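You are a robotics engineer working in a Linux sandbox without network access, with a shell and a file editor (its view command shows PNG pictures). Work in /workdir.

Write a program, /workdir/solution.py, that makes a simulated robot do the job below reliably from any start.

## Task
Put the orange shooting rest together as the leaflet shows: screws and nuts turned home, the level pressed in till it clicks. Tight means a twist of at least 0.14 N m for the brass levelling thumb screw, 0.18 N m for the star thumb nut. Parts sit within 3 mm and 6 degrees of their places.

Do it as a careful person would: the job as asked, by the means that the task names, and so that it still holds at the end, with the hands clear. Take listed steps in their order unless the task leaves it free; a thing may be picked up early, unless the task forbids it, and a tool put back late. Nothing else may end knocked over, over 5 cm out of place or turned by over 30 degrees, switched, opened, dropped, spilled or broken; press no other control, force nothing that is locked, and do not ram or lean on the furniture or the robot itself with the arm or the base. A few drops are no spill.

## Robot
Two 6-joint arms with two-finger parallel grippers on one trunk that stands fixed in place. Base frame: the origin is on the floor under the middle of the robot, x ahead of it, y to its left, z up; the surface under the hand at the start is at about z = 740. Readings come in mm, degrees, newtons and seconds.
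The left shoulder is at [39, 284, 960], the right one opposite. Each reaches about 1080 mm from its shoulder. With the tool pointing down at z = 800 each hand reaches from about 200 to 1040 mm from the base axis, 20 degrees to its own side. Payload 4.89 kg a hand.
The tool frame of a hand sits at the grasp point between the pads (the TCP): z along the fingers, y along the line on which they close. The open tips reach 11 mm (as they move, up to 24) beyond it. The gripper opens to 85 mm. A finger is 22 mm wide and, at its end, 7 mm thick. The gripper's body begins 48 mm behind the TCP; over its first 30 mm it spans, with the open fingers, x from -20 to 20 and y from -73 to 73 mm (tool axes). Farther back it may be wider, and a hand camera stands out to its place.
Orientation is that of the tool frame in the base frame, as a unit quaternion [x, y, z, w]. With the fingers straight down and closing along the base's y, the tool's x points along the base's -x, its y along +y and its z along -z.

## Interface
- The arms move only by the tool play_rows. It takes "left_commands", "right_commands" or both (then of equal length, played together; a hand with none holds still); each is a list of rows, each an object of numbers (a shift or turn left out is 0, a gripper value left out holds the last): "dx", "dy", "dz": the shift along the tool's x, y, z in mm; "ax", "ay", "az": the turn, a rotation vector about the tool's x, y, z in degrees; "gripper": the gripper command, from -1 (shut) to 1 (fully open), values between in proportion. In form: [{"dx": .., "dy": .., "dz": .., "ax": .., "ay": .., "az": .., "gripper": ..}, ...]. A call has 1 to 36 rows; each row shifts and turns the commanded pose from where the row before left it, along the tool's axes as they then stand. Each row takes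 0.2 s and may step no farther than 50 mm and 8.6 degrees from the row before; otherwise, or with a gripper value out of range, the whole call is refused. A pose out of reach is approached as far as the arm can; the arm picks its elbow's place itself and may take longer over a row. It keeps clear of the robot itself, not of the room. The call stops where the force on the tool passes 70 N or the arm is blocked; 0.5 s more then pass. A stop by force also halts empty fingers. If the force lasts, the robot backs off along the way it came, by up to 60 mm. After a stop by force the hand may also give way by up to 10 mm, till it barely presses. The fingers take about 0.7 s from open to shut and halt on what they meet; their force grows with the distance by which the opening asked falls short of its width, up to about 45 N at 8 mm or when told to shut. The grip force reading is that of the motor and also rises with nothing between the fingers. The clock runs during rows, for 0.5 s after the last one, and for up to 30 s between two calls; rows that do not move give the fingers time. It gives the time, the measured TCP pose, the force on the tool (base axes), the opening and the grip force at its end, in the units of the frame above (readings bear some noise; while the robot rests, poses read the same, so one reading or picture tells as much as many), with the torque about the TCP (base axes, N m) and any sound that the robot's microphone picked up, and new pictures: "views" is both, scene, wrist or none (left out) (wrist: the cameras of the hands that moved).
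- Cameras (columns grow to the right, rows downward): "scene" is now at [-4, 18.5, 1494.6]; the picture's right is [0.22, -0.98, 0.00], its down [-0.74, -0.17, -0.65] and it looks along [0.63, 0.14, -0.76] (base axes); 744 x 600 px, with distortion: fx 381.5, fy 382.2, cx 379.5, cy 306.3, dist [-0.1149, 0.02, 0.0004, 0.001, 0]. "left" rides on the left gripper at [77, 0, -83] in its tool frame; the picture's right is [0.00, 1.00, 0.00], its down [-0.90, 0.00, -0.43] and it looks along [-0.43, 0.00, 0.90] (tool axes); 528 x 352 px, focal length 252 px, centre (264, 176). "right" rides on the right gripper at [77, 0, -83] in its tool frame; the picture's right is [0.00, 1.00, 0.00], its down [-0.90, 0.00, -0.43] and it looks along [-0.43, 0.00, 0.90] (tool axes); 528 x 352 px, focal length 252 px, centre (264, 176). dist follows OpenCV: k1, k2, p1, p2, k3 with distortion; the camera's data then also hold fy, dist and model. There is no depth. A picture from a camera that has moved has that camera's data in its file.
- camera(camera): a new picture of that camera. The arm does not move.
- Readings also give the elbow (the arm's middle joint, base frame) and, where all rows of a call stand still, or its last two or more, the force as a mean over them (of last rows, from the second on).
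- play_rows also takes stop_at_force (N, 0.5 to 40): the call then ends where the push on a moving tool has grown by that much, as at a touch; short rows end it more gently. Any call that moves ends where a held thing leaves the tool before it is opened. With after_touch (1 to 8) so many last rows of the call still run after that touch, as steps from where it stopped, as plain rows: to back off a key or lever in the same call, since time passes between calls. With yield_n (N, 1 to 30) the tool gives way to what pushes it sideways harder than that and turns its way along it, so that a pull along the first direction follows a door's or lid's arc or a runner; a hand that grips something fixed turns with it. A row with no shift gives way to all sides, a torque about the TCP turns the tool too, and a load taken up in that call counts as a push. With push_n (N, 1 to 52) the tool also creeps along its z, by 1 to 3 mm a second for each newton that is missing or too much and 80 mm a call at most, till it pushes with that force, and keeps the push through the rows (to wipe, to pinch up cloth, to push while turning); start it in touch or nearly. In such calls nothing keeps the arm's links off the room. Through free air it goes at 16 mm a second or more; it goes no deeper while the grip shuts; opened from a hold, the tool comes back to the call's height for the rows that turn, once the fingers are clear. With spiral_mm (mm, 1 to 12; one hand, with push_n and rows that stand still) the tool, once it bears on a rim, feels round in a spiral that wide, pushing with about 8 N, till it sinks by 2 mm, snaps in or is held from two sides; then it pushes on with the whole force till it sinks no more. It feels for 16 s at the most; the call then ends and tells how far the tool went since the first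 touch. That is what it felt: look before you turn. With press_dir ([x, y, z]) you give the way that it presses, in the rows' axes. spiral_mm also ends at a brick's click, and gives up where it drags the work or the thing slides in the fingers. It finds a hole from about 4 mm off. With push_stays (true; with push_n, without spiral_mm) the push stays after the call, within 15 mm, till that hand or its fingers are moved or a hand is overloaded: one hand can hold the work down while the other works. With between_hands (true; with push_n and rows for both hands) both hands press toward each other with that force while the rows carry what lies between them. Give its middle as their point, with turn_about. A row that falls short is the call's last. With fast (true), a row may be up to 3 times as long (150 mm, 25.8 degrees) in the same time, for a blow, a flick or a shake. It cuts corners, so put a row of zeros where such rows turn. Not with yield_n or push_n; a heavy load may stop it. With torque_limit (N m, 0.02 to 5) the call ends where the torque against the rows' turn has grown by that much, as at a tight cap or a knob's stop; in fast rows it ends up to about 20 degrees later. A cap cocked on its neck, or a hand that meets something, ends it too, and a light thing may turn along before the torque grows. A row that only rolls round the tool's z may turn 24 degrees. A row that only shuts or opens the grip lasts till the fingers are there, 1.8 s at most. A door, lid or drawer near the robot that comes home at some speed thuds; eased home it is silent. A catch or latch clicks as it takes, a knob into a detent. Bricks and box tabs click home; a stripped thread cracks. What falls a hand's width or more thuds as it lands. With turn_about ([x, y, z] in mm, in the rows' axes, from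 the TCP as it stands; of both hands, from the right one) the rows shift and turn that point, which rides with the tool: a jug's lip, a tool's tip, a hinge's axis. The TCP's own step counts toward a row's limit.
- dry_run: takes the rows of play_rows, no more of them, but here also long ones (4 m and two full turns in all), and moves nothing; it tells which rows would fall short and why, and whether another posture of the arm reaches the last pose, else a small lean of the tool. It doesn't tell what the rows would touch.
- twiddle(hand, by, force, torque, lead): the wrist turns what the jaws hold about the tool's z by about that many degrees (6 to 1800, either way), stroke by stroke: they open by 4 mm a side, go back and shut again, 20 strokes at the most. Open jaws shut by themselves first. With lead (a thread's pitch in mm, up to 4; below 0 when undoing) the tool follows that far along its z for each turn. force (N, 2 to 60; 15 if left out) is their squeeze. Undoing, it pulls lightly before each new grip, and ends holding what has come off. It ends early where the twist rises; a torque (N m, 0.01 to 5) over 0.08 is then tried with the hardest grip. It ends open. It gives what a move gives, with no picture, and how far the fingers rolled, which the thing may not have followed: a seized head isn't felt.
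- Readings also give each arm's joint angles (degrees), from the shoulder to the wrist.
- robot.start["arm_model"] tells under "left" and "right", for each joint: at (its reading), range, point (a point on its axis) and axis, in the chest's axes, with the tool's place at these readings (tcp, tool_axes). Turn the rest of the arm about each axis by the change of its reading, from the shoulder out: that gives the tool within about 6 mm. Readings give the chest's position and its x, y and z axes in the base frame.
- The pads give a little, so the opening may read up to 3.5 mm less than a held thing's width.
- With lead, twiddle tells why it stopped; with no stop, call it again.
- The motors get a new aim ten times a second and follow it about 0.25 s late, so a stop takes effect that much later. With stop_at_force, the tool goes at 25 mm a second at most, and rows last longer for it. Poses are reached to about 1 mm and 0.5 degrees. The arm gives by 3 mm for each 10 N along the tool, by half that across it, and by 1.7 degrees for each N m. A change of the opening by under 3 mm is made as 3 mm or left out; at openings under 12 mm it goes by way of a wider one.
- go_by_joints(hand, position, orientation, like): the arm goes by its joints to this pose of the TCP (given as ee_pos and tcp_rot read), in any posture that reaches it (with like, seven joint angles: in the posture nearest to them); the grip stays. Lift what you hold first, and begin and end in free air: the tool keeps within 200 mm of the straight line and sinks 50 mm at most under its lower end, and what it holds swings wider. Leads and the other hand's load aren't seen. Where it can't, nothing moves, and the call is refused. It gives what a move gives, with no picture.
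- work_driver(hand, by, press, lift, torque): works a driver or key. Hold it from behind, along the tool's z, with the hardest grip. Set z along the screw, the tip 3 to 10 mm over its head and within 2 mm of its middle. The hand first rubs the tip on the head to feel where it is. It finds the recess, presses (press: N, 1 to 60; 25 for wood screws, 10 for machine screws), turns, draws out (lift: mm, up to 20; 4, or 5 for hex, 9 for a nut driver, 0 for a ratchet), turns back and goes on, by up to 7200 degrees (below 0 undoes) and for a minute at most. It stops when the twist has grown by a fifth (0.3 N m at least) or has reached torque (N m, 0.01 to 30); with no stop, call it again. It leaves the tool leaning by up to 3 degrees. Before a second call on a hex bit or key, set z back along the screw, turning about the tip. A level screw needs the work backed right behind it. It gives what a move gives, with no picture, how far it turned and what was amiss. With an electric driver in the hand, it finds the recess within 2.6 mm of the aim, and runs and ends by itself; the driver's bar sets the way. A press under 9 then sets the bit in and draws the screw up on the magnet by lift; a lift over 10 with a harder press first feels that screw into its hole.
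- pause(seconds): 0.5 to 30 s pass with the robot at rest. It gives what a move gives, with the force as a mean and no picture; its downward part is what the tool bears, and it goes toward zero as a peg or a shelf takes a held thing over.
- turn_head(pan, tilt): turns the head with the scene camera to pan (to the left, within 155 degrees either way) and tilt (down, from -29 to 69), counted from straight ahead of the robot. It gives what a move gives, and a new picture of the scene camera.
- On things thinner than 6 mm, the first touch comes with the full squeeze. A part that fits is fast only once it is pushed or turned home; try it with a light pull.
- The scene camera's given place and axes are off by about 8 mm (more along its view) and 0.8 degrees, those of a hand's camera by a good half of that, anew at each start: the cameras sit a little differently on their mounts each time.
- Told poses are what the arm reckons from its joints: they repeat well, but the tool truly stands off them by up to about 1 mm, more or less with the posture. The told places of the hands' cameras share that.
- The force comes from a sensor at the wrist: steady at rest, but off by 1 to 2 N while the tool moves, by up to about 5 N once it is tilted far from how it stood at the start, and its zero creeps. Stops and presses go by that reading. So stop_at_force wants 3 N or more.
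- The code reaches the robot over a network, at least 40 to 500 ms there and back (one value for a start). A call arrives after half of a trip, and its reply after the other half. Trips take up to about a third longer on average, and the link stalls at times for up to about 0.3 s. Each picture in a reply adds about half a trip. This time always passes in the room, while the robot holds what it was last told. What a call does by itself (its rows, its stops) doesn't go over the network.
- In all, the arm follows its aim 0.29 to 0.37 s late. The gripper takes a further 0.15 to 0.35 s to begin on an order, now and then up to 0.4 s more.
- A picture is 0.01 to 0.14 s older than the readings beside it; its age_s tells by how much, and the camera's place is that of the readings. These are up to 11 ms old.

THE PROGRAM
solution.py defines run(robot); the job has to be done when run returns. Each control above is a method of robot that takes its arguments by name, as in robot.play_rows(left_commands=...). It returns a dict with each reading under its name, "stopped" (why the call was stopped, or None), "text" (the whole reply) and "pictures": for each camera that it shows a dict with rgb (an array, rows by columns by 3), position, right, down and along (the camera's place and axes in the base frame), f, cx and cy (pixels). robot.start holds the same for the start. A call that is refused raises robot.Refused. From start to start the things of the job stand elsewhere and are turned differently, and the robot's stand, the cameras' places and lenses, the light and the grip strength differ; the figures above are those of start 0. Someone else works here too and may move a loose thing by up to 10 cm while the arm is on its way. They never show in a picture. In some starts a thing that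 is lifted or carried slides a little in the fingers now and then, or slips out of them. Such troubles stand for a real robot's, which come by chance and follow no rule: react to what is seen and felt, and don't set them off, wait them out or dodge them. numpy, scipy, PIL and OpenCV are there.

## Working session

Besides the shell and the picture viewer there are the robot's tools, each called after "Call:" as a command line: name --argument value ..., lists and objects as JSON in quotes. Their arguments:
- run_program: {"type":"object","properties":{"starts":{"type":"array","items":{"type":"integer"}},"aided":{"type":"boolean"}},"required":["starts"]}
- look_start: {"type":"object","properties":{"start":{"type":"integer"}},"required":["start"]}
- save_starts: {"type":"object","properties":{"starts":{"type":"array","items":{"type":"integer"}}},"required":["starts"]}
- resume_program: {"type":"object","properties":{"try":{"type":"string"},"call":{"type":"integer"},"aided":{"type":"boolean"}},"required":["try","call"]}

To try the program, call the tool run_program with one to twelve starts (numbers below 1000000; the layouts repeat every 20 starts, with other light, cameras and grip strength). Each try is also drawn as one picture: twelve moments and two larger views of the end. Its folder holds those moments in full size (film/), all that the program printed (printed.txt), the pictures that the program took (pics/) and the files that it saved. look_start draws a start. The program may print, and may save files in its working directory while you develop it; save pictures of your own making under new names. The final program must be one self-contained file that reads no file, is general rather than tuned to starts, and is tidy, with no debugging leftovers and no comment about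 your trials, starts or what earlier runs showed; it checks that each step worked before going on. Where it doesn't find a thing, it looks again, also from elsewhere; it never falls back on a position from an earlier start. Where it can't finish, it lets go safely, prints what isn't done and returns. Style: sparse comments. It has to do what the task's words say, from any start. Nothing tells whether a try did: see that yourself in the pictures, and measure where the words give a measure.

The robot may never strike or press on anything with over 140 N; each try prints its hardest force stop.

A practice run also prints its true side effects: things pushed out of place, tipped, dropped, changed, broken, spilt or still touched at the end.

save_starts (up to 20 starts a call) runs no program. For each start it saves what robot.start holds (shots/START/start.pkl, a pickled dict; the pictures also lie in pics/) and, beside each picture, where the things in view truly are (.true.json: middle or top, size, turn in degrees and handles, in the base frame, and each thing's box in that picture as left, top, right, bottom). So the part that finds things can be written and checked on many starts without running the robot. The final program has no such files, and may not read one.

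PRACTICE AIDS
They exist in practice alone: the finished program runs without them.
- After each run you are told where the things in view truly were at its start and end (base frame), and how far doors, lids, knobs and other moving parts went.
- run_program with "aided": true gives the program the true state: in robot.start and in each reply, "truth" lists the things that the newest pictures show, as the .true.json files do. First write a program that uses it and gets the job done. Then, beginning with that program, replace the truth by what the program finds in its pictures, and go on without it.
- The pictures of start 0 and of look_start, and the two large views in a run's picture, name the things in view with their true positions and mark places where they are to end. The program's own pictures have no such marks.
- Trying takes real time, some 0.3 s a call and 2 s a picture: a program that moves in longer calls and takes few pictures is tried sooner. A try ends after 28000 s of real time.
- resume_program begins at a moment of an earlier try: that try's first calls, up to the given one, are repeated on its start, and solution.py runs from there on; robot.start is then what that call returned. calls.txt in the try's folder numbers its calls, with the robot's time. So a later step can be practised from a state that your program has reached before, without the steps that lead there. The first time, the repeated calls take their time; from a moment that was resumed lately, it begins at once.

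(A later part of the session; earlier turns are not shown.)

Call:
run_program --starts '[600,601,602,603,606,607,608,610]'

```text
start 600: the program ran to its end; ended at 2092 s after 614 calls; force stops 0; side effects: none; picture: runs/037_start600/film.png
truly, at the start (base frame, mm): brass thrust ring middle [630.0, 335.0, 764.0], turned -90.0 degrees; height wheel middle [640.0, 455.0, 767.0], turned -90.0 degrees; square column middle [744.0, 309.0, 803.0], turned 143.0 degrees; black bag cradle middle [734.0, -224.0, 779.0], turned 10.0 degrees; red tipped stop pin middle [760.0, 465.0, 798.0], turned -90.0 degrees; steel side jaw middle [464.0, -57.0, 759.0], turned -30.0 degrees; white nylon washer middle [595.0, -265.0, 765.0], turned -90.0 degrees; steel side jaw middle [477.0, -159.0, 762.0], turned -18.0 degrees; white nylon washer middle [540.0, -265.0, 765.0], turned -90.0 degrees; leather sand bag middle [725.0, -60.0, 780.0], turned 0.0 degrees; brass levelling thumb screw middle [459.0, 470.0, 751.0], turned 143.0 degrees; brass levelling thumb screw middle [455.0, 525.0, 751.0], turned -21.0 degrees; brass levelling thumb screw middle [438.0, 156.0, 755.0], turned -124.0 degrees; round spirit level middle [480.0, 225.0, 749.0], turned 88.0 degrees; star thumb nut middle [470.0, 352.0, 756.0], turned -28.0 degrees; star thumb nut middle [478.0, 3.0, 756.0], turned 58.0 degrees
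truly, at the end (base frame, mm): height wheel middle [675.0, 110.0, 819.0], turned -91.0 degrees; square column middle [675.0, 120.0, 823.0], turned 180.0 degrees; black bag cradle middle [703.0, 120.0, 869.0], turned -90.0 degrees; red tipped stop pin middle [751.0, 120.0, 918.0], turned -120.0 degrees; steel side jaw middle [675.0, 55.0, 892.0], turned -91.0 degrees; steel side jaw middle [676.0, 185.0, 892.0], turned 89.0 degrees; leather sand bag middle [676.0, 120.0, 906.0], turned -91.0 degrees; brass levelling thumb screw middle [737.0, 11.0, 777.0], turned -160.0 degrees; brass levelling thumb screw middle [550.0, 121.0, 777.0], turned -71.0 degrees; brass levelling thumb screw middle [739.0, 228.0, 777.0], turned -160.0 degrees; round spirit level middle [600.0, 121.0, 798.0], turned 72.0 degrees; star thumb nut middle [675.0, 52.0, 901.0], turned -61.0 degrees; star thumb nut middle [676.0, 188.0, 901.0], turned 50.0 degrees; patch tin middle [565.0, 740.0, 767.0], turned -90.0 degrees; brass rod guide middle [565.0, 645.0, 767.0], turned -90.0 degrees; yellow spout cap middle [660.0, 665.0, 772.0], turned -90.0 degrees
The shooting rest is put together.

start 601: the program ran to its end; ended at 2826 s after 932 calls; force stops 0; side effects: none; picture: runs/037_start601/film.png
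truly, at the start (base frame, mm): brass thrust ring middle [580.0, 235.0, 764.0], turned -90.0 degrees; height wheel middle [590.0, 355.0, 767.0], turned -90.0 degrees; square column middle [726.0, 182.0, 799.0], turned -96.0 degrees; black bag cradle middle [694.0, -314.0, 782.0], turned 116.0 degrees; red tipped stop pin middle [710.0, 365.0, 798.0], turned -90.0 degrees; steel side jaw middle [413.0, -3.0, 760.0], turned 139.0 degrees; white nylon washer middle [545.0, -365.0, 765.0], turned -90.0 degrees; steel side jaw middle [454.0, -259.0, 766.0], turned 15.0 degrees; white nylon washer middle [490.0, -365.0, 765.0], turned -90.0 degrees; leather sand bag middle [656.0, -144.0, 780.0], turned 179.0 degrees; brass levelling thumb screw middle [418.0, 317.0, 751.0], turned -90.0 degrees; brass levelling thumb screw middle [413.0, 377.0, 751.0], turned -100.0 degrees; brass levelling thumb screw middle [447.0, 155.0, 756.0], turned 106.0 degrees; round spirit level middle [406.0, 206.0, 749.0], turned 158.0 degrees; star thumb nut middle [455.0, 197.0, 768.0], turned -93.0 degrees; star thumb nut middle [430.0, -135.0, 756.0], turned 169.0 degrees
truly, at the end (base frame, mm): brass thrust ring middle [624.0, 20.0, 810.0], turned -120.0 degrees; height wheel middle [625.0, 10.0, 819.0], turned -90.0 degrees; square column middle [624.0, 20.0, 823.0], turned -90.0 degrees; black bag cradle middle [652.0, 20.0, 869.0], turned -90.0 degrees; red tipped stop pin middle [700.0, 20.0, 918.0], turned -106.0 degrees; steel side jaw middle [624.0, 85.0, 892.0], turned 90.0 degrees; white nylon washer middle [624.0, 88.0, 883.0], turned 15.0 degrees; steel side jaw middle [623.0, -45.0, 892.0], turned -90.0 degrees; white nylon washer middle [624.0, -47.0, 883.0], turned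 21.0 degrees; leather sand bag middle [624.0, 19.0, 906.0], turned 90.0 degrees; brass levelling thumb screw middle [686.0, -88.0, 777.0], turned -99.0 degrees; brass levelling thumb screw middle [499.0, 21.0, 777.0], turned 140.0 degrees; brass levelling thumb screw middle [687.0, 128.0, 777.0], turned 5.0 degrees; round spirit level middle [549.0, 21.0, 798.0], turned 142.0 degrees; star thumb nut middle [624.0, 88.0, 901.0], turned -94.0 degrees; star thumb nut middle [624.0, -48.0, 901.0], turned 156.0 degrees
A setback: the screw slipped out of the fingers.
A setback: the screw is not where it was.
The shooting rest is put together.

start 602: the program ran to its end; ended at 2321 s after 623 calls; force stops 0; side effects: none; picture: runs/037_start602/film.png
truly, at the start (base frame, mm): brass thrust ring middle [730.0, 335.0, 764.0], turned -90.0 degrees; height wheel middle [740.0, 455.0, 767.0], turned -90.0 degrees; square column middle [801.0, 344.0, 799.0], turned 27.0 degrees; black bag cradle middle [840.0, -266.0, 784.0], turned 172.0 degrees; red tipped stop pin middle [860.0, 465.0, 798.0], turned -90.0 degrees; steel side jaw middle [584.0, -144.0, 762.0], turned -3.0 degrees; white nylon washer middle [695.0, -265.0, 765.0], turned -90.0 degrees; steel side jaw middle [561.0, -243.0, 754.0], turned -164.0 degrees; white nylon washer middle [640.0, -265.0, 765.0], turned -90.0 degrees; leather sand bag middle [825.0, -60.0, 780.0], turned 0.0 degrees; brass levelling thumb screw middle [557.0, 475.0, 751.0], turned -98.0 degrees; brass levelling thumb screw middle [570.0, 220.0, 755.0], turned -99.0 degrees; brass levelling thumb screw middle [564.0, 499.0, 755.0], turned -2.0 degrees; round spirit level middle [550.0, 25.0, 749.0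], turned -72.0 degrees; star thumb nut middle [567.0, 292.0, 756.0], turned 28.0 degrees; star thumb nut middle [587.0, 102.0, 756.0], turned 48.0 degrees
truly, at the end (base frame, mm): brass thrust ring middle [774.0, 121.0, 810.0], turned -104.0 degrees; height wheel middle [774.0, 110.0, 819.0], turned -90.0 degrees; square column middle [774.0, 121.0, 823.0], turned 0.0 degrees; black bag cradle middle [802.0, 121.0, 869.0], turned -90.0 degrees; red tipped stop pin middle [850.0, 120.0, 918.0], turned -120.0 degrees; steel side jaw middle [775.0, 186.0, 892.0], turned 90.0 degrees; steel side jaw middle [774.0, 56.0, 892.0], turned -90.0 degrees; leather sand bag middle [775.0, 121.0, 906.0], turned -90.0 degrees; brass levelling thumb screw middle [836.0, 229.0, 777.0], turned 28.0 degrees; brass levelling thumb screw middle [838.0, 13.0, 777.0], turned 59.0 degrees; brass levelling thumb screw middle [649.0, 120.0, 777.0], turned 158.0 degrees; round spirit level middle [699.0, 120.0, 798.0], turned -58.0 degrees; star thumb nut middle [774.0, 53.0, 901.0], turned 16.0 degrees; star thumb nut middle [775.0, 189.0, 901.0], turned 51.0 degrees; patch tin middle [665.0, 740.0, 767.0], turned -90.0 degrees; brass rod guide middle [665.0, 645.0, 767.0], turned -90.0 degrees
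The shooting rest is put together.

start 603: the program ran to its end; ended at 2103 s after 623 calls; force stops 0; side effects: none; picture: runs/037_start603/film.png
truly, at the start (base frame, mm): brass thrust ring middle [630.0, 285.0, 764.0], turned -90.0 degrees; height wheel middle [640.0, 405.0, 767.0], turned -90.0 degrees; square column middle [734.0, 242.0, 799.0], turned -17.0 degrees; black bag cradle middle [782.0, -318.0, 781.0], turned -147.0 degrees; red tipped stop pin middle [760.0, 415.0, 798.0], turned -90.0 degrees; steel side jaw middle [589.0, -251.0, 766.0], turned -121.0 degrees; white nylon washer middle [595.0, -315.0, 765.0], turned -90.0 degrees; steel side jaw middle [470.0, -63.0, 761.0], turned 148.0 degrees; white nylon washer middle [540.0, -315.0, 765.0], turned -90.0 degrees; leather sand bag middle [725.0, -110.0, 780.0], turned 0.0 degrees; brass levelling thumb screw middle [544.0, 281.0, 767.0], turned -65.0 degrees; brass levelling thumb screw middle [436.0, 119.0, 751.0], turned -91.0 degrees; brass levelling thumb screw middle [433.0, 415.0, 751.0], turned -99.0 degrees; round spirit level middle [453.0, 186.0, 749.0], turned -51.0 degrees; star thumb nut middle [442.0, 46.0, 756.0], turned -135.0 degrees; star thumb nut middle [496.0, -161.0, 768.0], turned 130.0 degrees
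truly, at the end (base frame, mm): brass thrust ring middle [675.0, 70.0, 810.0], turned -105.0 degrees; height wheel middle [675.0, 59.0, 819.0], turned -91.0 degrees; square column middle [674.0, 70.0, 823.0], turned -1.0 degrees; black bag cradle middle [702.0, 70.0, 869.0], turned -91.0 degrees; red tipped stop pin middle [751.0, 69.0, 918.0], turned -120.0 degrees; steel side jaw middle [673.0, 5.0, 892.0], turned -91.0 degrees; steel side jaw middle [676.0, 135.0, 892.0], turned 89.0 degrees; leather sand bag middle [674.0, 70.0, 906.0], turned 89.0 degrees; brass levelling thumb screw middle [550.0, 71.0, 777.0], turned -177.0 degrees; brass levelling thumb screw middle [737.0, -38.0, 777.0], turned -160.0 degrees; brass levelling thumb screw middle [737.0, 178.0, 777.0], turned -160.0 degrees; round spirit level middle [600.0, 70.0, 798.0], turned -53.0 degrees; star thumb nut middle [676.0, 138.0, 901.0], turned -165.0 degrees; star thumb nut middle [674.0, 2.0, 901.0], turned 84.0 degrees; patch tin middle [565.0, 690.0, 767.0], turned -90.0 degrees; brass rod guide middle [565.0, 595.0, 767.0], turned -90.0 degrees
The shooting rest is put together.

start 606: the program ran to its end; ended at 2243 s after 699 calls; force stops 0; side effects: none; picture: runs/037_start606/film.png
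truly, at the start (base frame, mm): brass thrust ring middle [580.0, 285.0, 764.0], turned -90.0 degrees; height wheel middle [590.0, 405.0, 767.0], turned -90.0 degrees; square column middle [656.0, 259.0, 799.0], turned -114.0 degrees; black bag cradle middle [738.0, -268.0, 781.0], turned -54.0 degrees; red tipped stop pin middle [710.0, 415.0, 798.0], turned -90.0 degrees; steel side jaw middle [430.0, -168.0, 762.0], turned -156.0 degrees; white nylon washer middle [545.0, -315.0, 765.0], turned -90.0 degrees; steel side jaw middle [385.0, -331.0, 754.0], turned 160.0 degrees; white nylon washer middle [490.0, -315.0, 765.0], turned -90.0 degrees; leather sand bag middle [675.0, -110.0, 780.0], turned 0.0 degrees; brass levelling thumb screw middle [528.0, 408.0, 766.0], turned 3.0 degrees; brass levelling thumb screw middle [415.0, 219.0, 751.0], turned 180.0 degrees; brass levelling thumb screw middle [512.0, 283.0, 767.0], turned -56.0 degrees; round spirit level middle [420.0, 389.0, 749.0], turned -179.0 degrees; star thumb nut middle [511.0, -112.0, 768.0], turned -152.0 degrees; star thumb nut middle [387.0, -278.0, 754.0], turned 63.0 degrees
truly, at the end (base frame, mm): brass thrust ring middle [625.0, 70.0, 810.0], turned -106.0 degrees; height wheel middle [625.0, 60.0, 819.0], turned -91.0 degrees; square column middle [625.0, 71.0, 823.0], turned -91.0 degrees; black bag cradle middle [653.0, 70.0, 869.0], turned -91.0 degrees; red tipped stop pin middle [701.0, 70.0, 918.0], turned -121.0 degrees; steel side jaw middle [626.0, 136.0, 892.0], turned 89.0 degrees; steel side jaw middle [624.0, 6.0, 892.0], turned -91.0 degrees; leather sand bag middle [626.0, 71.0, 906.0], turned 89.0 degrees; brass levelling thumb screw middle [500.0, 71.0, 777.0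], turned 154.0 degrees; brass levelling thumb screw middle [688.0, 178.0, 777.0], turned 133.0 degrees; brass levelling thumb screw middle [687.0, -38.0, 777.0], turned -148.0 degrees; round spirit level middle [550.0, 71.0, 798.0], turned 152.0 degrees; star thumb nut middle [626.0, 139.0, 901.0], turned 59.0 degrees; star thumb nut middle [624.0, 3.0, 901.0], turned 12.0 degrees; patch tin middle [515.0, 690.0, 767.0], turned -90.0 degrees; brass rod guide middle [515.0, 595.0, 767.0], turned -90.0 degrees
The shooting rest is put together.

start 607: the program ran to its end; ended at 2380 s after 748 calls; force stops 0; side effects: none; picture: runs/037_start607/film.png
truly, at the start (base frame, mm): brass thrust ring middle [730.0, 235.0, 764.0], turned -90.0 degrees; height wheel middle [740.0, 355.0, 767.0], turned -90.0 degrees; square column middle [830.0, 182.0, 799.0], turned 1.0 degrees; black bag cradle middle [824.0, -305.0, 775.0], turned -129.0 degrees; red tipped stop pin middle [860.0, 365.0, 798.0], turned -90.0 degrees; steel side jaw middle [656.0, -155.0, 766.0], turned 106.0 degrees; white nylon washer middle [695.0, -365.0, 765.0], turned -90.0 degrees; steel side jaw middle [581.0, -250.0, 762.0], turned 64.0 degrees; white nylon washer middle [640.0, -365.0, 765.0], turned -90.0 degrees; leather sand bag middle [793.0, -158.0, 780.0], turned -3.0 degrees; brass levelling thumb screw middle [561.0, 355.0, 751.0], turned 27.0 degrees; brass levelling thumb screw middle [539.0, 416.0, 751.0], turned -47.0 degrees; brass levelling thumb screw middle [595.0, -53.0, 767.0], turned -161.0 degrees; round spirit level middle [538.0, -25.0, 749.0], turned -35.0 degrees; star thumb nut middle [541.0, 92.0, 756.0], turned 142.0 degrees; star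 thumb nut middle [538.0, 168.0, 756.0], turned 21.0 degrees
truly, at the end (base frame, mm): brass thrust ring middle [776.0, 21.0, 810.0], turned -105.0 degrees; height wheel middle [776.0, 11.0, 819.0], turned -89.0 degrees; square column middle [775.0, 21.0, 823.0], turned 0.0 degrees; black bag cradle middle [802.0, 21.0, 869.0], turned -91.0 degrees; red tipped stop pin middle [850.0, 19.0, 918.0], turned -88.0 degrees; steel side jaw middle [776.0, 86.0, 892.0], turned 89.0 degrees; steel side jaw middle [773.0, -44.0, 892.0], turned -91.0 degrees; leather sand bag middle [774.0, 21.0, 906.0], turned 88.0 degrees; brass levelling thumb screw middle [650.0, 21.0, 777.0], turned -99.0 degrees; brass levelling thumb screw middle [838.0, 129.0, 777.0], turned -101.0 degrees; brass levelling thumb screw middle [838.0, -88.0, 777.0], turned -145.0 degrees; round spirit level middle [700.0, 21.0, 798.0], turned -22.0 degrees; star thumb nut middle [773.0, -47.0, 901.0], turned 82.0 degrees; star thumb nut middle [776.0, 89.0, 901.0], turned -22.0 degrees; patch tin middle [665.0, 640.0, 767.0], turned -90.0 degrees; brass rod guide middle [665.0, 545.0, 767.0], turned -90.0 degrees
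A setback: the wheel slipped out of the fingers.
A setback: the cradle slipped out of the fingers.
The shooting rest is put together.

start 608: the program ran to its end; ended at 2320 s after 640 calls; force stops 0; side effects: none; picture: runs/037_start608/film.png
truly, at the start (base frame, mm): brass thrust ring middle [680.0, 335.0, 764.0], turned -90.0 degrees; height wheel middle [690.0, 455.0, 767.0], turned -90.0 degrees; square column middle [800.0, 340.0, 803.0], turned -90.0 degrees; black bag cradle middle [803.0, -290.0, 784.0], turned -147.0 degrees; red tipped stop pin middle [810.0, 465.0, 798.0], turned -90.0 degrees; steel side jaw middle [491.0, -261.0, 754.0], turned 72.0 degrees; white nylon washer middle [645.0, -265.0, 765.0], turned -90.0 degrees; steel side jaw middle [513.0, -163.0, 754.0], turned -59.0 degrees; white nylon washer middle [590.0, -265.0, 765.0], turned -90.0 degrees; leather sand bag middle [808.0, -91.0, 780.0], turned -77.0 degrees; brass levelling thumb screw middle [489.0, 460.0, 755.0], turned 86.0 degrees; brass levelling thumb screw middle [478.0, 360.0, 751.0], turned -106.0 degrees; brass levelling thumb screw middle [517.0, 434.0, 754.0], turned 134.0 degrees; round spirit level middle [534.0, 299.0, 749.0], turned 19.0 degrees; star thumb nut middle [482.0, 28.0, 756.0], turned 40.0 degrees; star thumb nut middle [583.0, -125.0, 768.0], turned 114.0 degrees
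truly, at the end (base frame, mm): height wheel middle [725.0, 110.0, 819.0], turned -90.0 degrees; square column middle [725.0, 121.0, 823.0], turned -91.0 degrees; black bag cradle middle [752.0, 120.0, 869.0], turned -91.0 degrees; red tipped stop pin middle [801.0, 120.0, 918.0], turned -121.0 degrees; steel side jaw middle [724.0, 55.0, 892.0], turned -91.0 degrees; steel side jaw middle [726.0, 186.0, 892.0], turned 89.0 degrees; leather sand bag middle [725.0, 120.0, 906.0], turned -90.0 degrees; brass levelling thumb screw middle [600.0, 122.0, 777.0], turned -112.0 degrees; brass levelling thumb screw middle [788.0, 229.0, 777.0], turned -174.0 degrees; brass levelling thumb screw middle [786.0, 12.0, 777.0], turned 80.0 degrees; round spirit level middle [650.0, 122.0, 798.0], turned 4.0 degrees; star thumb nut middle [726.0, 189.0, 901.0], turned 49.0 degrees; star thumb nut middle [724.0, 53.0, 901.0], turned 85.0 degrees; patch tin middle [615.0, 740.0, 767.0], turned -90.0 degrees; brass rod guide middle [615.0, 645.0, 767.0], turned -90.0 degrees; yellow spout cap middle [710.0, 665.0, 772.0], turned -90.0 degrees
The shooting rest is put together.

start 610: the program ran to its end; ended at 2428 s after 692 calls; force stops 0; side effects: none; picture: runs/037_start610/film.png
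truly, at the start (base frame, mm): brass thrust ring middle [580.0, 235.0, 764.0], turned -90.0 degrees; height wheel middle [590.0, 355.0, 767.0], turned -90.0 degrees; square column middle [711.0, 200.0, 799.0], turned 21.0 degrees; black bag cradle middle [672.0, -390.0, 786.0], turned -99.0 degrees; red tipped stop pin middle [710.0, 365.0, 798.0], turned -90.0 degrees; steel side jaw middle [429.0, -113.0, 762.0], turned 161.0 degrees; white nylon washer middle [545.0, -365.0, 765.0], turned -90.0 degrees; steel side jaw middle [431.0, -343.0, 763.0], turned 122.0 degrees; white nylon washer middle [490.0, -365.0, 765.0], turned -90.0 degrees; leather sand bag middle [675.0, -160.0, 780.0], turned 0.0 degrees; brass levelling thumb screw middle [403.0, 204.0, 751.0], turned -109.0 degrees; brass levelling thumb screw middle [512.0, 270.0, 767.0], turned 76.0 degrees; brass levelling thumb screw middle [388.0, 122.0, 751.0], turned 109.0 degrees; round spirit level middle [429.0, 382.0, 749.0], turned 98.0 degrees; star thumb nut middle [530.0, -159.0, 768.0], turned 101.0 degrees; star thumb nut middle [426.0, -233.0, 756.0], turned -146.0 degrees
truly, at the end (base frame, mm): brass thrust ring middle [625.0, 20.0, 810.0], turned -90.0 degrees; height wheel middle [625.0, 9.0, 819.0], turned -91.0 degrees; square column middle [625.0, 21.0, 823.0], turned -1.0 degrees; black bag cradle middle [653.0, 20.0, 869.0], turned -91.0 degrees; red tipped stop pin middle [701.0, 19.0, 918.0], turned -106.0 degrees; steel side jaw middle [627.0, 86.0, 892.0], turned 88.0 degrees; steel side jaw middle [623.0, -44.0, 892.0], turned -91.0 degrees; leather sand bag middle [624.0, 21.0, 906.0], turned 88.0 degrees; brass levelling thumb screw middle [687.0, -88.0, 777.0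], turned -126.0 degrees; brass levelling thumb screw middle [500.0, 21.0, 777.0], turned -98.0 degrees; brass levelling thumb screw middle [688.0, 128.0, 777.0], turned 174.0 degrees; round spirit level middle [550.0, 21.0, 798.0], turned 72.0 degrees; star thumb nut middle [627.0, 89.0, 901.0], turned 120.0 degrees; star thumb nut middle [623.0, -47.0, 901.0], turned -130.0 degrees; patch tin middle [515.0, 640.0, 767.0], turned -90.0 degrees; brass rod guide middle [515.0, 545.0, 767.0], turned -90.0 degrees
A setback: the ring did not go in.
The shooting rest is put together.
```

```bash
cd /workdir && md5sum solution.py /tmp/final_037.py runs/037_start610/solution.py && ls -d runs/03[7-9]_*
```

```text
cc2b72c51736f197b8ca9923f534fceb  solution.py
cc2b72c51736f197b8ca9923f534fceb  /tmp/final_037.py
cc2b72c51736f197b8ca9923f534fceb  runs/037_start610/solution.py
runs/037_start600
runs/037_start601
runs/037_start602
runs/037_start603
runs/037_start606
runs/037_start607
runs/037_start608
runs/037_start610
```

View /workdir/runs/037_start607/film.png

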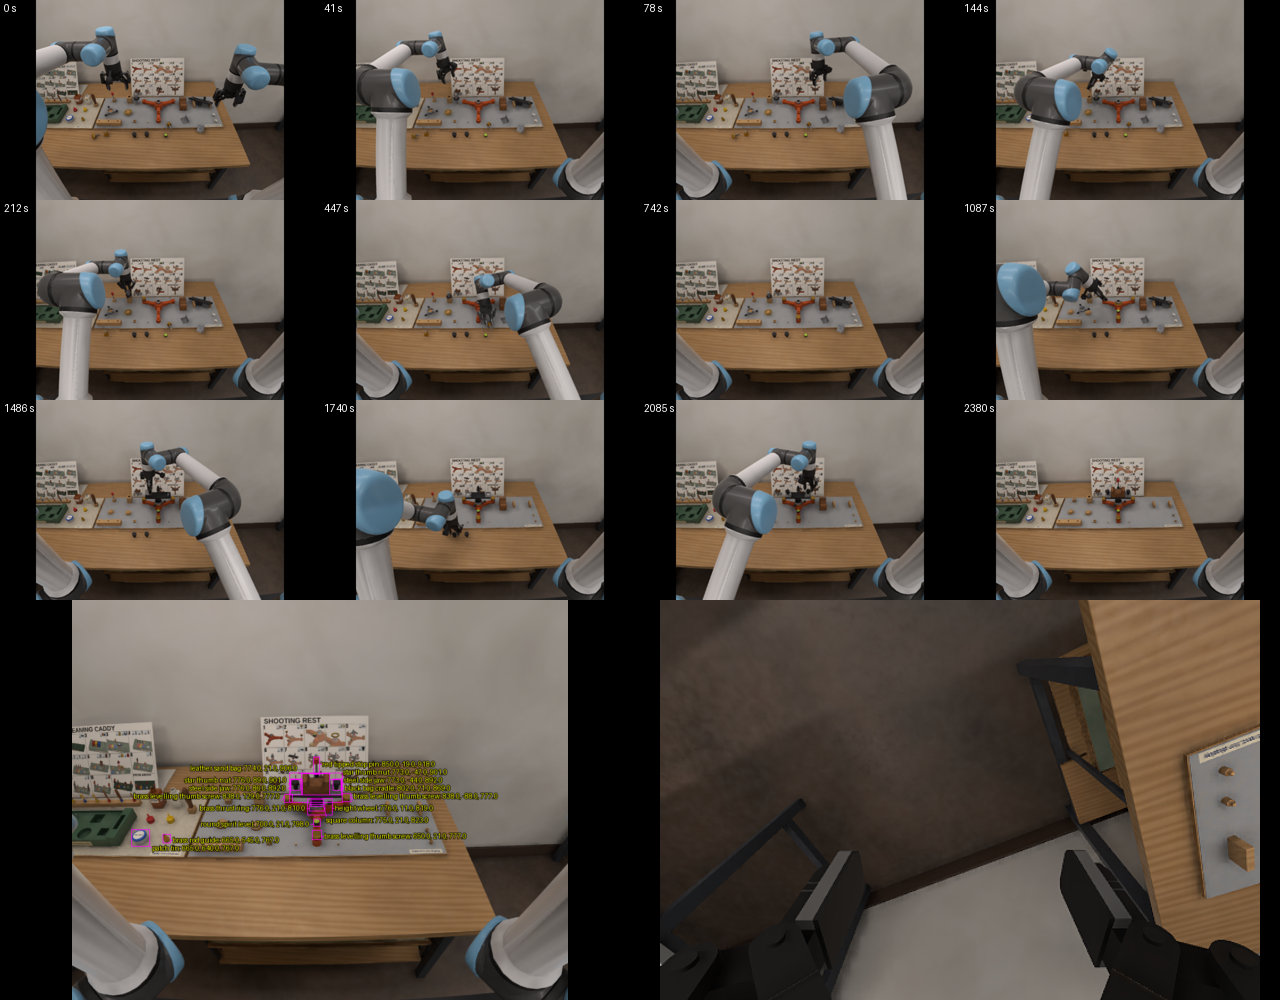

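Call:
run_program --starts '[604,605,609,611,612,615,617,618]'

```text
start 604: the program ran to its end; ended at 2299 s after 604 calls; force stops 0; side effects: none; picture: runs/038_start604/film.png
truly, at the start (base frame, mm): brass thrust ring middle [780.0, 185.0, 764.0], turned -90.0 degrees; height wheel middle [790.0, 305.0, 767.0], turned -90.0 degrees; square column middle [900.0, 190.0, 803.0], turned -90.0 degrees; black bag cradle middle [944.0, -398.0, 781.0], turned -58.0 degrees; red tipped stop pin middle [910.0, 315.0, 798.0], turned -90.0 degrees; steel side jaw middle [610.0, -33.0, 754.0], turned 93.0 degrees; white nylon washer middle [745.0, -415.0, 765.0], turned -90.0 degrees; steel side jaw middle [677.0, -481.0, 762.0], turned -157.0 degrees; white nylon washer middle [690.0, -415.0, 765.0], turned -90.0 degrees; leather sand bag middle [869.0, -235.0, 780.0], turned 21.0 degrees; brass levelling thumb screw middle [649.0, 351.0, 767.0], turned 86.0 degrees; brass levelling thumb screw middle [610.0, 252.0, 751.0], turned 95.0 degrees; brass levelling thumb screw middle [662.0, 130.0, 767.0], turned 77.0 degrees; round spirit level middle [592.0, 185.0, 749.0], turned -99.0 degrees; star thumb nut middle [697.0, -187.0, 768.0], turned 73.0 degrees; star thumb nut middle [585.0, 129.0, 756.0], turned -161.0 degrees
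truly, at the end (base frame, mm): brass thrust ring middle [825.0, -29.0, 810.0], turned -106.0 degrees; height wheel middle [825.0, -40.0, 819.0], turned -91.0 degrees; square column middle [824.0, -29.0, 823.0], turned -92.0 degrees; black bag cradle middle [852.0, -30.0, 869.0], turned -92.0 degrees; red tipped stop pin middle [900.0, -31.0, 918.0], turned -107.0 degrees; steel side jaw middle [822.0, -95.0, 892.0], turned -92.0 degrees; steel side jaw middle [826.0, 36.0, 892.0], turned 89.0 degrees; leather sand bag middle [825.0, -30.0, 906.0], turned 88.0 degrees; brass levelling thumb screw middle [700.0, -28.0, 777.0], turned 166.0 degrees; brass levelling thumb screw middle [888.0, 78.0, 777.0], turned 171.0 degrees; brass levelling thumb screw middle [886.0, -138.0, 777.0], turned 125.0 degrees; round spirit level middle [749.0, -29.0, 798.0], turned -112.0 degrees; star thumb nut middle [823.0, -97.0, 901.0], turned 84.0 degrees; star thumb nut middle [827.0, 39.0, 901.0], turned -168.0 degrees; patch tin middle [715.0, 590.0, 767.0], turned -90.0 degrees
The shooting rest is put together.

start 605: the program ran to its end; ended at 2196 s after 640 calls; force stops 0; side effects: none; picture: runs/038_start605/film.png
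truly, at the start (base frame, mm): brass thrust ring middle [680.0, 335.0, 764.0], turned -90.0 degrees; height wheel middle [690.0, 455.0, 767.0], turned -90.0 degrees; square column middle [830.0, 262.0, 772.0], turned 51.0 degrees; black bag cradle middle [806.0, -208.0, 782.0], turned -113.0 degrees; red tipped stop pin middle [810.0, 465.0, 798.0], turned -90.0 degrees; steel side jaw middle [537.0, -194.0, 764.0], turned -104.0 degrees; white nylon washer middle [645.0, -265.0, 765.0], turned -90.0 degrees; steel side jaw middle [497.0, -136.0, 754.0], turned -89.0 degrees; white nylon washer middle [590.0, -265.0, 765.0], turned -90.0 degrees; leather sand bag middle [775.0, -60.0, 780.0], turned 0.0 degrees; brass levelling thumb screw middle [503.0, 495.0, 751.0], turned -79.0 degrees; brass levelling thumb screw middle [497.0, 166.0, 751.0], turned 60.0 degrees; brass levelling thumb screw middle [502.0, 285.0, 755.0], turned 45.0 degrees; round spirit level middle [509.0, 188.0, 749.0], turned 30.0 degrees; star thumb nut middle [529.0, 389.0, 756.0], turned 82.0 degrees; star thumb nut middle [480.0, -55.0, 756.0], turned -161.0 degrees
truly, at the end (base frame, mm): height wheel middle [724.0, 110.0, 819.0], turned -91.0 degrees; square column middle [724.0, 121.0, 823.0], turned -91.0 degrees; black bag cradle middle [752.0, 120.0, 869.0], turned -90.0 degrees; red tipped stop pin middle [800.0, 120.0, 918.0], turned -120.0 degrees; steel side jaw middle [724.0, 55.0, 892.0], turned -91.0 degrees; steel side jaw middle [725.0, 185.0, 892.0], turned 89.0 degrees; leather sand bag middle [725.0, 120.0, 906.0], turned -91.0 degrees; brass levelling thumb screw middle [787.0, 228.0, 777.0], turned -177.0 degrees; brass levelling thumb screw middle [599.0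, 121.0, 777.0], turned 94.0 degrees; brass levelling thumb screw middle [786.0, 12.0, 777.0], turned 64.0 degrees; round spirit level middle [649.0, 121.0, 798.0], turned 29.0 degrees; star thumb nut middle [725.0, 188.0, 901.0], turned 49.0 degrees; star thumb nut middle [724.0, 52.0, 901.0], turned 158.0 degrees; patch tin middle [615.0, 740.0, 767.0], turned -90.0 degrees; brass rod guide middle [615.0, 645.0, 767.0], turned -90.0 degrees; yellow spout cap middle [710.0, 665.0, 772.0], turned -90.0 degrees
The shooting rest is put together.

start 609: the program ran to its end; ended at 2647 s after 874 calls; force stops 0; side effects: none; picture: runs/038_start609/film.png
truly, at the start (base frame, mm): brass thrust ring middle [680.0, 235.0, 764.0], turned -90.0 degrees; height wheel middle [690.0, 355.0, 767.0], turned -90.0 degrees; square column middle [758.0, 213.0, 799.0], turned 163.0 degrees; black bag cradle middle [773.0, -300.0, 787.0], turned -90.0 degrees; red tipped stop pin middle [810.0, 365.0, 798.0], turned -90.0 degrees; steel side jaw middle [528.0, -80.0, 762.0], turned 114.0 degrees; white nylon washer middle [645.0, -365.0, 765.0], turned -90.0 degrees; steel side jaw middle [532.0, -199.0, 762.0], turned -109.0 degrees; white nylon washer middle [590.0, -365.0, 765.0], turned -90.0 degrees; leather sand bag middle [762.0, -161.0, 780.0], turned -23.0 degrees; brass levelling thumb screw middle [504.0, 276.0, 751.0], turned -119.0 degrees; brass levelling thumb screw middle [475.0, 63.0, 751.0], turned -108.0 degrees; brass levelling thumb screw middle [501.0, 430.0, 755.0], turned 114.0 degrees; round spirit level middle [506.0, 41.0, 749.0], turned -83.0 degrees; star thumb nut middle [495.0, -4.0, 756.0], turned -32.0 degrees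; star thumb nut middle [482.0, 192.0, 756.0], turned -153.0 degrees
truly, at the end (base frame, mm): brass thrust ring middle [726.0, 20.0, 810.0], turned -106.0 degrees; height wheel middle [725.0, 10.0, 819.0], turned -91.0 degrees; square column middle [725.0, 21.0, 823.0], turned -91.0 degrees; black bag cradle middle [753.0, 21.0, 869.0], turned -90.0 degrees; red tipped stop pin middle [801.0, 20.0, 918.0], turned -108.0 degrees; steel side jaw middle [726.0, 86.0, 892.0], turned 90.0 degrees; steel side jaw middle [725.0, -44.0, 892.0], turned -90.0 degrees; leather sand bag middle [726.0, 21.0, 906.0], turned 90.0 degrees; brass levelling thumb screw middle [787.0, -88.0, 777.0], turned -145.0 degrees; brass levelling thumb screw middle [789.0, 128.0, 777.0], turned -178.0 degrees; brass levelling thumb screw middle [600.0, 21.0, 777.0], turned 142.0 degrees; round spirit level middle [650.0, 21.0, 798.0], turned 14.0 degrees; star thumb nut middle [725.0, -47.0, 901.0], turned -58.0 degrees; star thumb nut middle [726.0, 89.0, 901.0], turned -164.0 degrees; patch tin middle [615.0, 640.0, 767.0], turned -90.0 degrees; brass rod guide middle [615.0, 545.0, 767.0], turned -90.0 degrees
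A setback: the left arm met something on its way.
Could not set a part down, because the column slipped out of the fingers.
A setback: the washer cannot be put there as it is held.
Could not set a part down, because the washer did not go in.
Could not set a part down, because the washer cannot be put there as it is held.
The shooting rest is put together.

start 611: the program ran to its end; ended at 2382 s after 1161 calls; force stops 0; side effects: rest screw1 on the floor; picture: runs/038_start611/film.png
truly, at the start (base frame, mm): brass thrust ring middle [680.0, 285.0, 764.0], turned -90.0 degrees; height wheel middle [690.0, 405.0, 767.0], turned -90.0 degrees; square column middle [774.0, 244.0, 799.0], turned -23.0 degrees; black bag cradle middle [819.0, -283.0, 781.0], turned 129.0 degrees; red tipped stop pin middle [810.0, 415.0, 798.0], turned -90.0 degrees; steel side jaw middle [517.0, -128.0, 754.0], turned -159.0 degrees; white nylon washer middle [645.0, -315.0, 765.0], turned -90.0 degrees; steel side jaw middle [620.0, -188.0, 766.0], turned -131.0 degrees; white nylon washer middle [590.0, -315.0, 765.0], turned -90.0 degrees; leather sand bag middle [775.0, -110.0, 780.0], turned 0.0 degrees; brass levelling thumb screw middle [493.0, 435.0, 751.0], turned 55.0 degrees; brass levelling thumb screw middle [515.0, 246.0, 751.0], turned 110.0 degrees; brass levelling thumb screw middle [476.0, 68.0, 755.0], turned -18.0 degrees; round spirit level middle [552.0, 399.0, 761.0], turned 121.0 degrees; star thumb nut middle [607.0, 291.0, 768.0], turned -41.0 degrees; star thumb nut middle [534.0, -196.0, 756.0], turned -21.0 degrees
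truly, at the end (base frame, mm): brass thrust ring middle [680.0, 285.0, 764.0], turned -90.0 degrees; height wheel middle [465.0, 197.0, 747.0], turned -90.0 degrees; square column middle [800.0, 290.0, 803.0], turned 0.0 degrees; black bag cradle middle [819.0, -283.0, 781.0], turned 129.0 degrees; red tipped stop pin middle [810.0, 415.0, 798.0], turned -90.0 degrees; steel side jaw middle [517.0, -128.0, 754.0], turned -159.0 degrees; white nylon washer middle [645.0, -315.0, 765.0], turned -90.0 degrees; steel side jaw middle [620.0, -188.0, 766.0], turned -132.0 degrees; white nylon washer middle [590.0, -315.0, 765.0], turned -90.0 degrees; leather sand bag middle [775.0, -110.0, 780.0], turned 0.0 degrees; brass levelling thumb screw middle [786.0, -39.0, 777.0], turned -144.0 degrees; brass levelling thumb screw middle [831.0, -830.0, 11.0], turned 19.0 degrees; brass levelling thumb screw middle [788.0, 177.0, 777.0], turned -24.0 degrees; round spirit level middle [552.0, 399.0, 761.0], turned 121.0 degrees; star thumb nut middle [607.0, 291.0, 768.0], turned -41.0 degrees; star thumb nut middle [534.0, -196.0, 756.0], turned -21.0 degrees
A setback: the screw slipped out of the fingers.
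A setback: the screw did not go in.
A setback: the screw is nowhere to be seen.
A setback: the screw is not where it was.
A setback: the screw is nowhere to be seen.
Stopped: the screw is nowhere to be seen. Not done: screw, level, ring, wheel, column, cradle, jaw, jaw, washer, washer, nut, nut, bag, pin.

start 612: the program ran to its end; ended at 2576 s after 749 calls; force stops 0; side effects: none; picture: runs/038_start612/film.png
truly, at the start (base frame, mm): brass thrust ring middle [680.0, 235.0, 764.0], turned -90.0 degrees; height wheel middle [690.0, 355.0, 767.0], turned -90.0 degrees; square column middle [814.0, 189.0, 799.0], turned 39.0 degrees; black bag cradle middle [809.0, -363.0, 783.0], turned 175.0 degrees; red tipped stop pin middle [810.0, 365.0, 798.0], turned -90.0 degrees; steel side jaw middle [479.0, 4.0, 754.0], turned -104.0 degrees; white nylon washer middle [645.0, -365.0, 765.0], turned -90.0 degrees; steel side jaw middle [482.0, -203.0, 754.0], turned 136.0 degrees; white nylon washer middle [590.0, -365.0, 765.0], turned -90.0 degrees; leather sand bag middle [708.0, -201.0, 780.0], turned -166.0 degrees; brass levelling thumb screw middle [500.0, 178.0, 755.0], turned 20.0 degrees; brass levelling thumb screw middle [475.0, 140.0, 751.0], turned -105.0 degrees; brass levelling thumb screw middle [530.0, 123.0, 754.0], turned -166.0 degrees; round spirit level middle [628.0, 180.0, 761.0], turned -94.0 degrees; star thumb nut middle [610.0, 304.0, 768.0], turned -69.0 degrees; star thumb nut middle [512.0, 251.0, 756.0], turned 111.0 degrees
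truly, at the end (base frame, mm): height wheel middle [725.0, 11.0, 819.0], turned -90.0 degrees; square column middle [725.0, 21.0, 823.0], turned 90.0 degrees; black bag cradle middle [752.0, 20.0, 869.0], turned -91.0 degrees; red tipped stop pin middle [800.0, 20.0, 918.0], turned -119.0 degrees; steel side jaw middle [725.0, 86.0, 892.0], turned 89.0 degrees; steel side jaw middle [724.0, -44.0, 892.0], turned -91.0 degrees; leather sand bag middle [725.0, 21.0, 906.0], turned -91.0 degrees; brass levelling thumb screw middle [787.0, 129.0, 777.0], turned -24.0 degrees; brass levelling thumb screw middle [788.0, -87.0, 777.0], turned 142.0 degrees; brass levelling thumb screw middle [600.0, 20.0, 777.0], turned -129.0 degrees; round spirit level middle [650.0, 21.0, 798.0], turned -107.0 degrees; star thumb nut middle [723.0, -47.0, 901.0], turned -133.0 degrees; star thumb nut middle [726.0, 89.0, 901.0], turned 50.0 degrees; patch tin middle [615.0, 640.0, 767.0], turned -90.0 degrees; brass rod guide middle [615.0, 545.0, 767.0], turned -90.0 degrees; red spout cap middle [710.0, 645.0, 772.0], turned -90.0 degrees
A setback: the nut slipped out of the fingers.
The shooting rest is put together.

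start 615: the program ran to its end; ended at 2165 s after 658 calls; force stops 0; side effects: none; picture: runs/038_start615/film.png
truly, at the start (base frame, mm): brass thrust ring middle [680.0, 235.0, 764.0], turned -90.0 degrees; height wheel middle [690.0, 355.0, 767.0], turned -90.0 degrees; square column middle [800.0, 205.0, 801.0], turned 119.0 degrees; black bag cradle middle [827.0, -310.0, 781.0], turned 166.0 degrees; red tipped stop pin middle [810.0, 365.0, 798.0], turned -90.0 degrees; steel side jaw middle [520.0, -206.0, 761.0], turned -123.0 degrees; white nylon washer middle [645.0, -365.0, 765.0], turned -90.0 degrees; steel side jaw middle [530.0, -413.0, 761.0], turned -6.0 degrees; white nylon washer middle [590.0, -365.0, 765.0], turned -90.0 degrees; leather sand bag middle [776.0, -150.0, 780.0], turned 4.0 degrees; brass levelling thumb screw middle [483.0, 338.0, 751.0], turned -89.0 degrees; brass levelling thumb screw middle [519.0, 214.0, 751.0], turned 53.0 degrees; brass levelling thumb screw middle [605.0, 273.0, 767.0], turned -149.0 degrees; round spirit level middle [513.0, -66.0, 749.0], turned -99.0 degrees; star thumb nut middle [498.0, 265.0, 756.0], turned -97.0 degrees; star thumb nut middle [550.0, 142.0, 768.0], turned -72.0 degrees
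truly, at the end (base frame, mm): height wheel middle [725.0, 10.0, 819.0], turned -90.0 degrees; square column middle [725.0, 20.0, 823.0], turned -92.0 degrees; black bag cradle middle [753.0, 20.0, 869.0], turned -92.0 degrees; red tipped stop pin middle [801.0, 19.0, 918.0], turned -107.0 degrees; steel side jaw middle [727.0, 85.0, 892.0], turned 88.0 degrees; steel side jaw middle [723.0, -44.0, 892.0], turned -92.0 degrees; leather sand bag middle [726.0, 21.0, 906.0], turned 88.0 degrees; brass levelling thumb screw middle [787.0, -88.0, 777.0], turned 155.0 degrees; brass levelling thumb screw middle [787.0, 128.0, 777.0], turned -146.0 degrees; brass levelling thumb screw middle [600.0, 20.0, 777.0], turned 169.0 degrees; round spirit level middle [650.0, 20.0, 798.0], turned -100.0 degrees; star thumb nut middle [723.0, -47.0, 901.0], turned -132.0 degrees; star thumb nut middle [727.0, 88.0, 901.0], turned -97.0 degrees; patch tin middle [615.0, 640.0, 767.0], turned -90.0 degrees; brass rod guide middle [615.0, 545.0, 767.0], turned -90.0 degrees; red spout cap middle [710.0, 645.0, 772.0], turned -90.0 degrees
The shooting rest is put together.

start 617: the program ran to its end; ended at 2552 s after 776 calls; force stops 0; side effects: none; picture: runs/038_start617/film.png
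truly, at the start (base frame, mm): brass thrust ring middle [730.0, 285.0, 764.0], turned -90.0 degrees; height wheel middle [740.0, 405.0, 767.0], turned -90.0 degrees; square column middle [797.0, 287.0, 799.0], turned 162.0 degrees; black bag cradle middle [845.0, -277.0, 781.0], turned 177.0 degrees; red tipped stop pin middle [860.0, 415.0, 798.0], turned -90.0 degrees; steel side jaw middle [698.0, -372.0, 763.0], turned 48.0 degrees; white nylon washer middle [695.0, -315.0, 765.0], turned -90.0 degrees; steel side jaw middle [580.0, -337.0, 762.0], turned 121.0 degrees; white nylon washer middle [640.0, -315.0, 765.0], turned -90.0 degrees; leather sand bag middle [776.0, -113.0, 780.0], turned 178.0 degrees; brass levelling thumb screw middle [649.0, 349.0, 779.0], turned -178.0 degrees; brass levelling thumb screw middle [608.0, 283.0, 767.0], turned -116.0 degrees; brass levelling thumb screw middle [597.0, 134.0, 756.0], turned -151.0 degrees; round spirit level middle [537.0, 199.0, 749.0], turned -46.0 degrees; star thumb nut middle [526.0, 43.0, 756.0], turned 83.0 degrees; star thumb nut middle [585.0, 209.0, 756.0], turned 113.0 degrees
truly, at the end (base frame, mm): height wheel middle [775.0, 60.0, 819.0], turned -90.0 degrees; square column middle [775.0, 70.0, 823.0], turned 180.0 degrees; black bag cradle middle [803.0, 69.0, 869.0], turned -90.0 degrees; red tipped stop pin middle [851.0, 69.0, 918.0], turned -91.0 degrees; steel side jaw middle [775.0, 5.0, 892.0], turned -90.0 degrees; steel side jaw middle [775.0, 135.0, 892.0], turned 90.0 degrees; leather sand bag middle [775.0, 70.0, 906.0], turned -90.0 degrees; brass levelling thumb screw middle [837.0, 178.0, 777.0], turned 172.0 degrees; brass levelling thumb screw middle [837.0,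 -38.0, 777.0], turned -158.0 degrees; brass levelling thumb screw middle [650.0, 70.0, 777.0], turned 35.0 degrees; round spirit level middle [700.0, 70.0, 798.0], turned -46.0 degrees; star thumb nut middle [775.0, 2.0, 901.0], turned -127.0 degrees; star thumb nut middle [776.0, 138.0, 901.0], turned 122.0 degrees; patch tin middle [665.0, 690.0, 767.0], turned -90.0 degrees; brass rod guide middle [665.0, 595.0, 767.0], turned -90.0 degrees
A setback: the nut is not where it was.
A setback: the pin did not go in.
The shooting rest is put together.

start 618: the program ran to its end; ended at 2281 s after 697 calls; force stops 0; side effects: none; picture: runs/038_start618/film.png
truly, at the start (base frame, mm): brass thrust ring middle [630.0, 335.0, 764.0], turned -90.0 degrees; height wheel middle [640.0, 455.0, 767.0], turned -90.0 degrees; square column middle [706.0, 297.0, 799.0], turned -132.0 degrees; black bag cradle middle [745.0, -296.0, 783.0], turned 161.0 degrees; red tipped stop pin middle [760.0, 465.0, 798.0], turned -90.0 degrees; steel side jaw middle [517.0, -70.0, 766.0], turned -78.0 degrees; white nylon washer middle [595.0, -265.0, 765.0], turned -90.0 degrees; steel side jaw middle [466.0, -283.0, 754.0], turned 28.0 degrees; white nylon washer middle [540.0, -265.0, 765.0], turned -90.0 degrees; leather sand bag middle [750.0, -84.0, 780.0], turned -65.0 degrees; brass levelling thumb screw middle [455.0, 461.0, 751.0], turned 33.0 degrees; brass levelling thumb screw middle [475.0, 386.0, 751.0], turned 55.0 degrees; brass levelling thumb screw middle [449.0, 346.0, 751.0], turned 4.0 degrees; round spirit level middle [476.0, 147.0, 749.0], turned 20.0 degrees; star thumb nut middle [470.0, 46.0, 756.0], turned 107.0 degrees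; star thumb nut middle [438.0, 270.0, 756.0], turned 49.0 degrees
truly, at the end (base frame, mm): brass thrust ring middle [675.0, 120.0, 810.0], turned -106.0 degrees; height wheel middle [675.0, 110.0, 819.0], turned -91.0 degrees; square column middle [674.0, 120.0, 823.0], turned -90.0 degrees; black bag cradle middle [702.0, 120.0, 869.0], turned -90.0 degrees; red tipped stop pin middle [751.0, 120.0, 918.0], turned -120.0 degrees; steel side jaw middle [674.0, 185.0, 892.0], turned 90.0 degrees; steel side jaw middle [675.0, 55.0, 892.0], turned -90.0 degrees; leather sand bag middle [676.0, 120.0, 906.0], turned -90.0 degrees; brass levelling thumb screw middle [737.0, 12.0, 777.0], turned 96.0 degrees; brass levelling thumb screw middle [737.0, 228.0, 777.0], turned -86.0 degrees; brass levelling thumb screw middle [550.0, 120.0, 777.0], turned -8.0 degrees; round spirit level middle [600.0, 120.0, 798.0], turned 21.0 degrees; star thumb nut middle [675.0, 188.0, 901.0], turned 120.0 degrees; star thumb nut middle [675.0, 52.0, 901.0], turned 160.0 degrees; patch tin middle [565.0, 740.0, 767.0], turned -90.0 degrees; brass rod guide middle [565.0, 645.0, 767.0], turned -90.0 degrees
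A setback: the screw is not where it was.
The shooting rest is put together.
```

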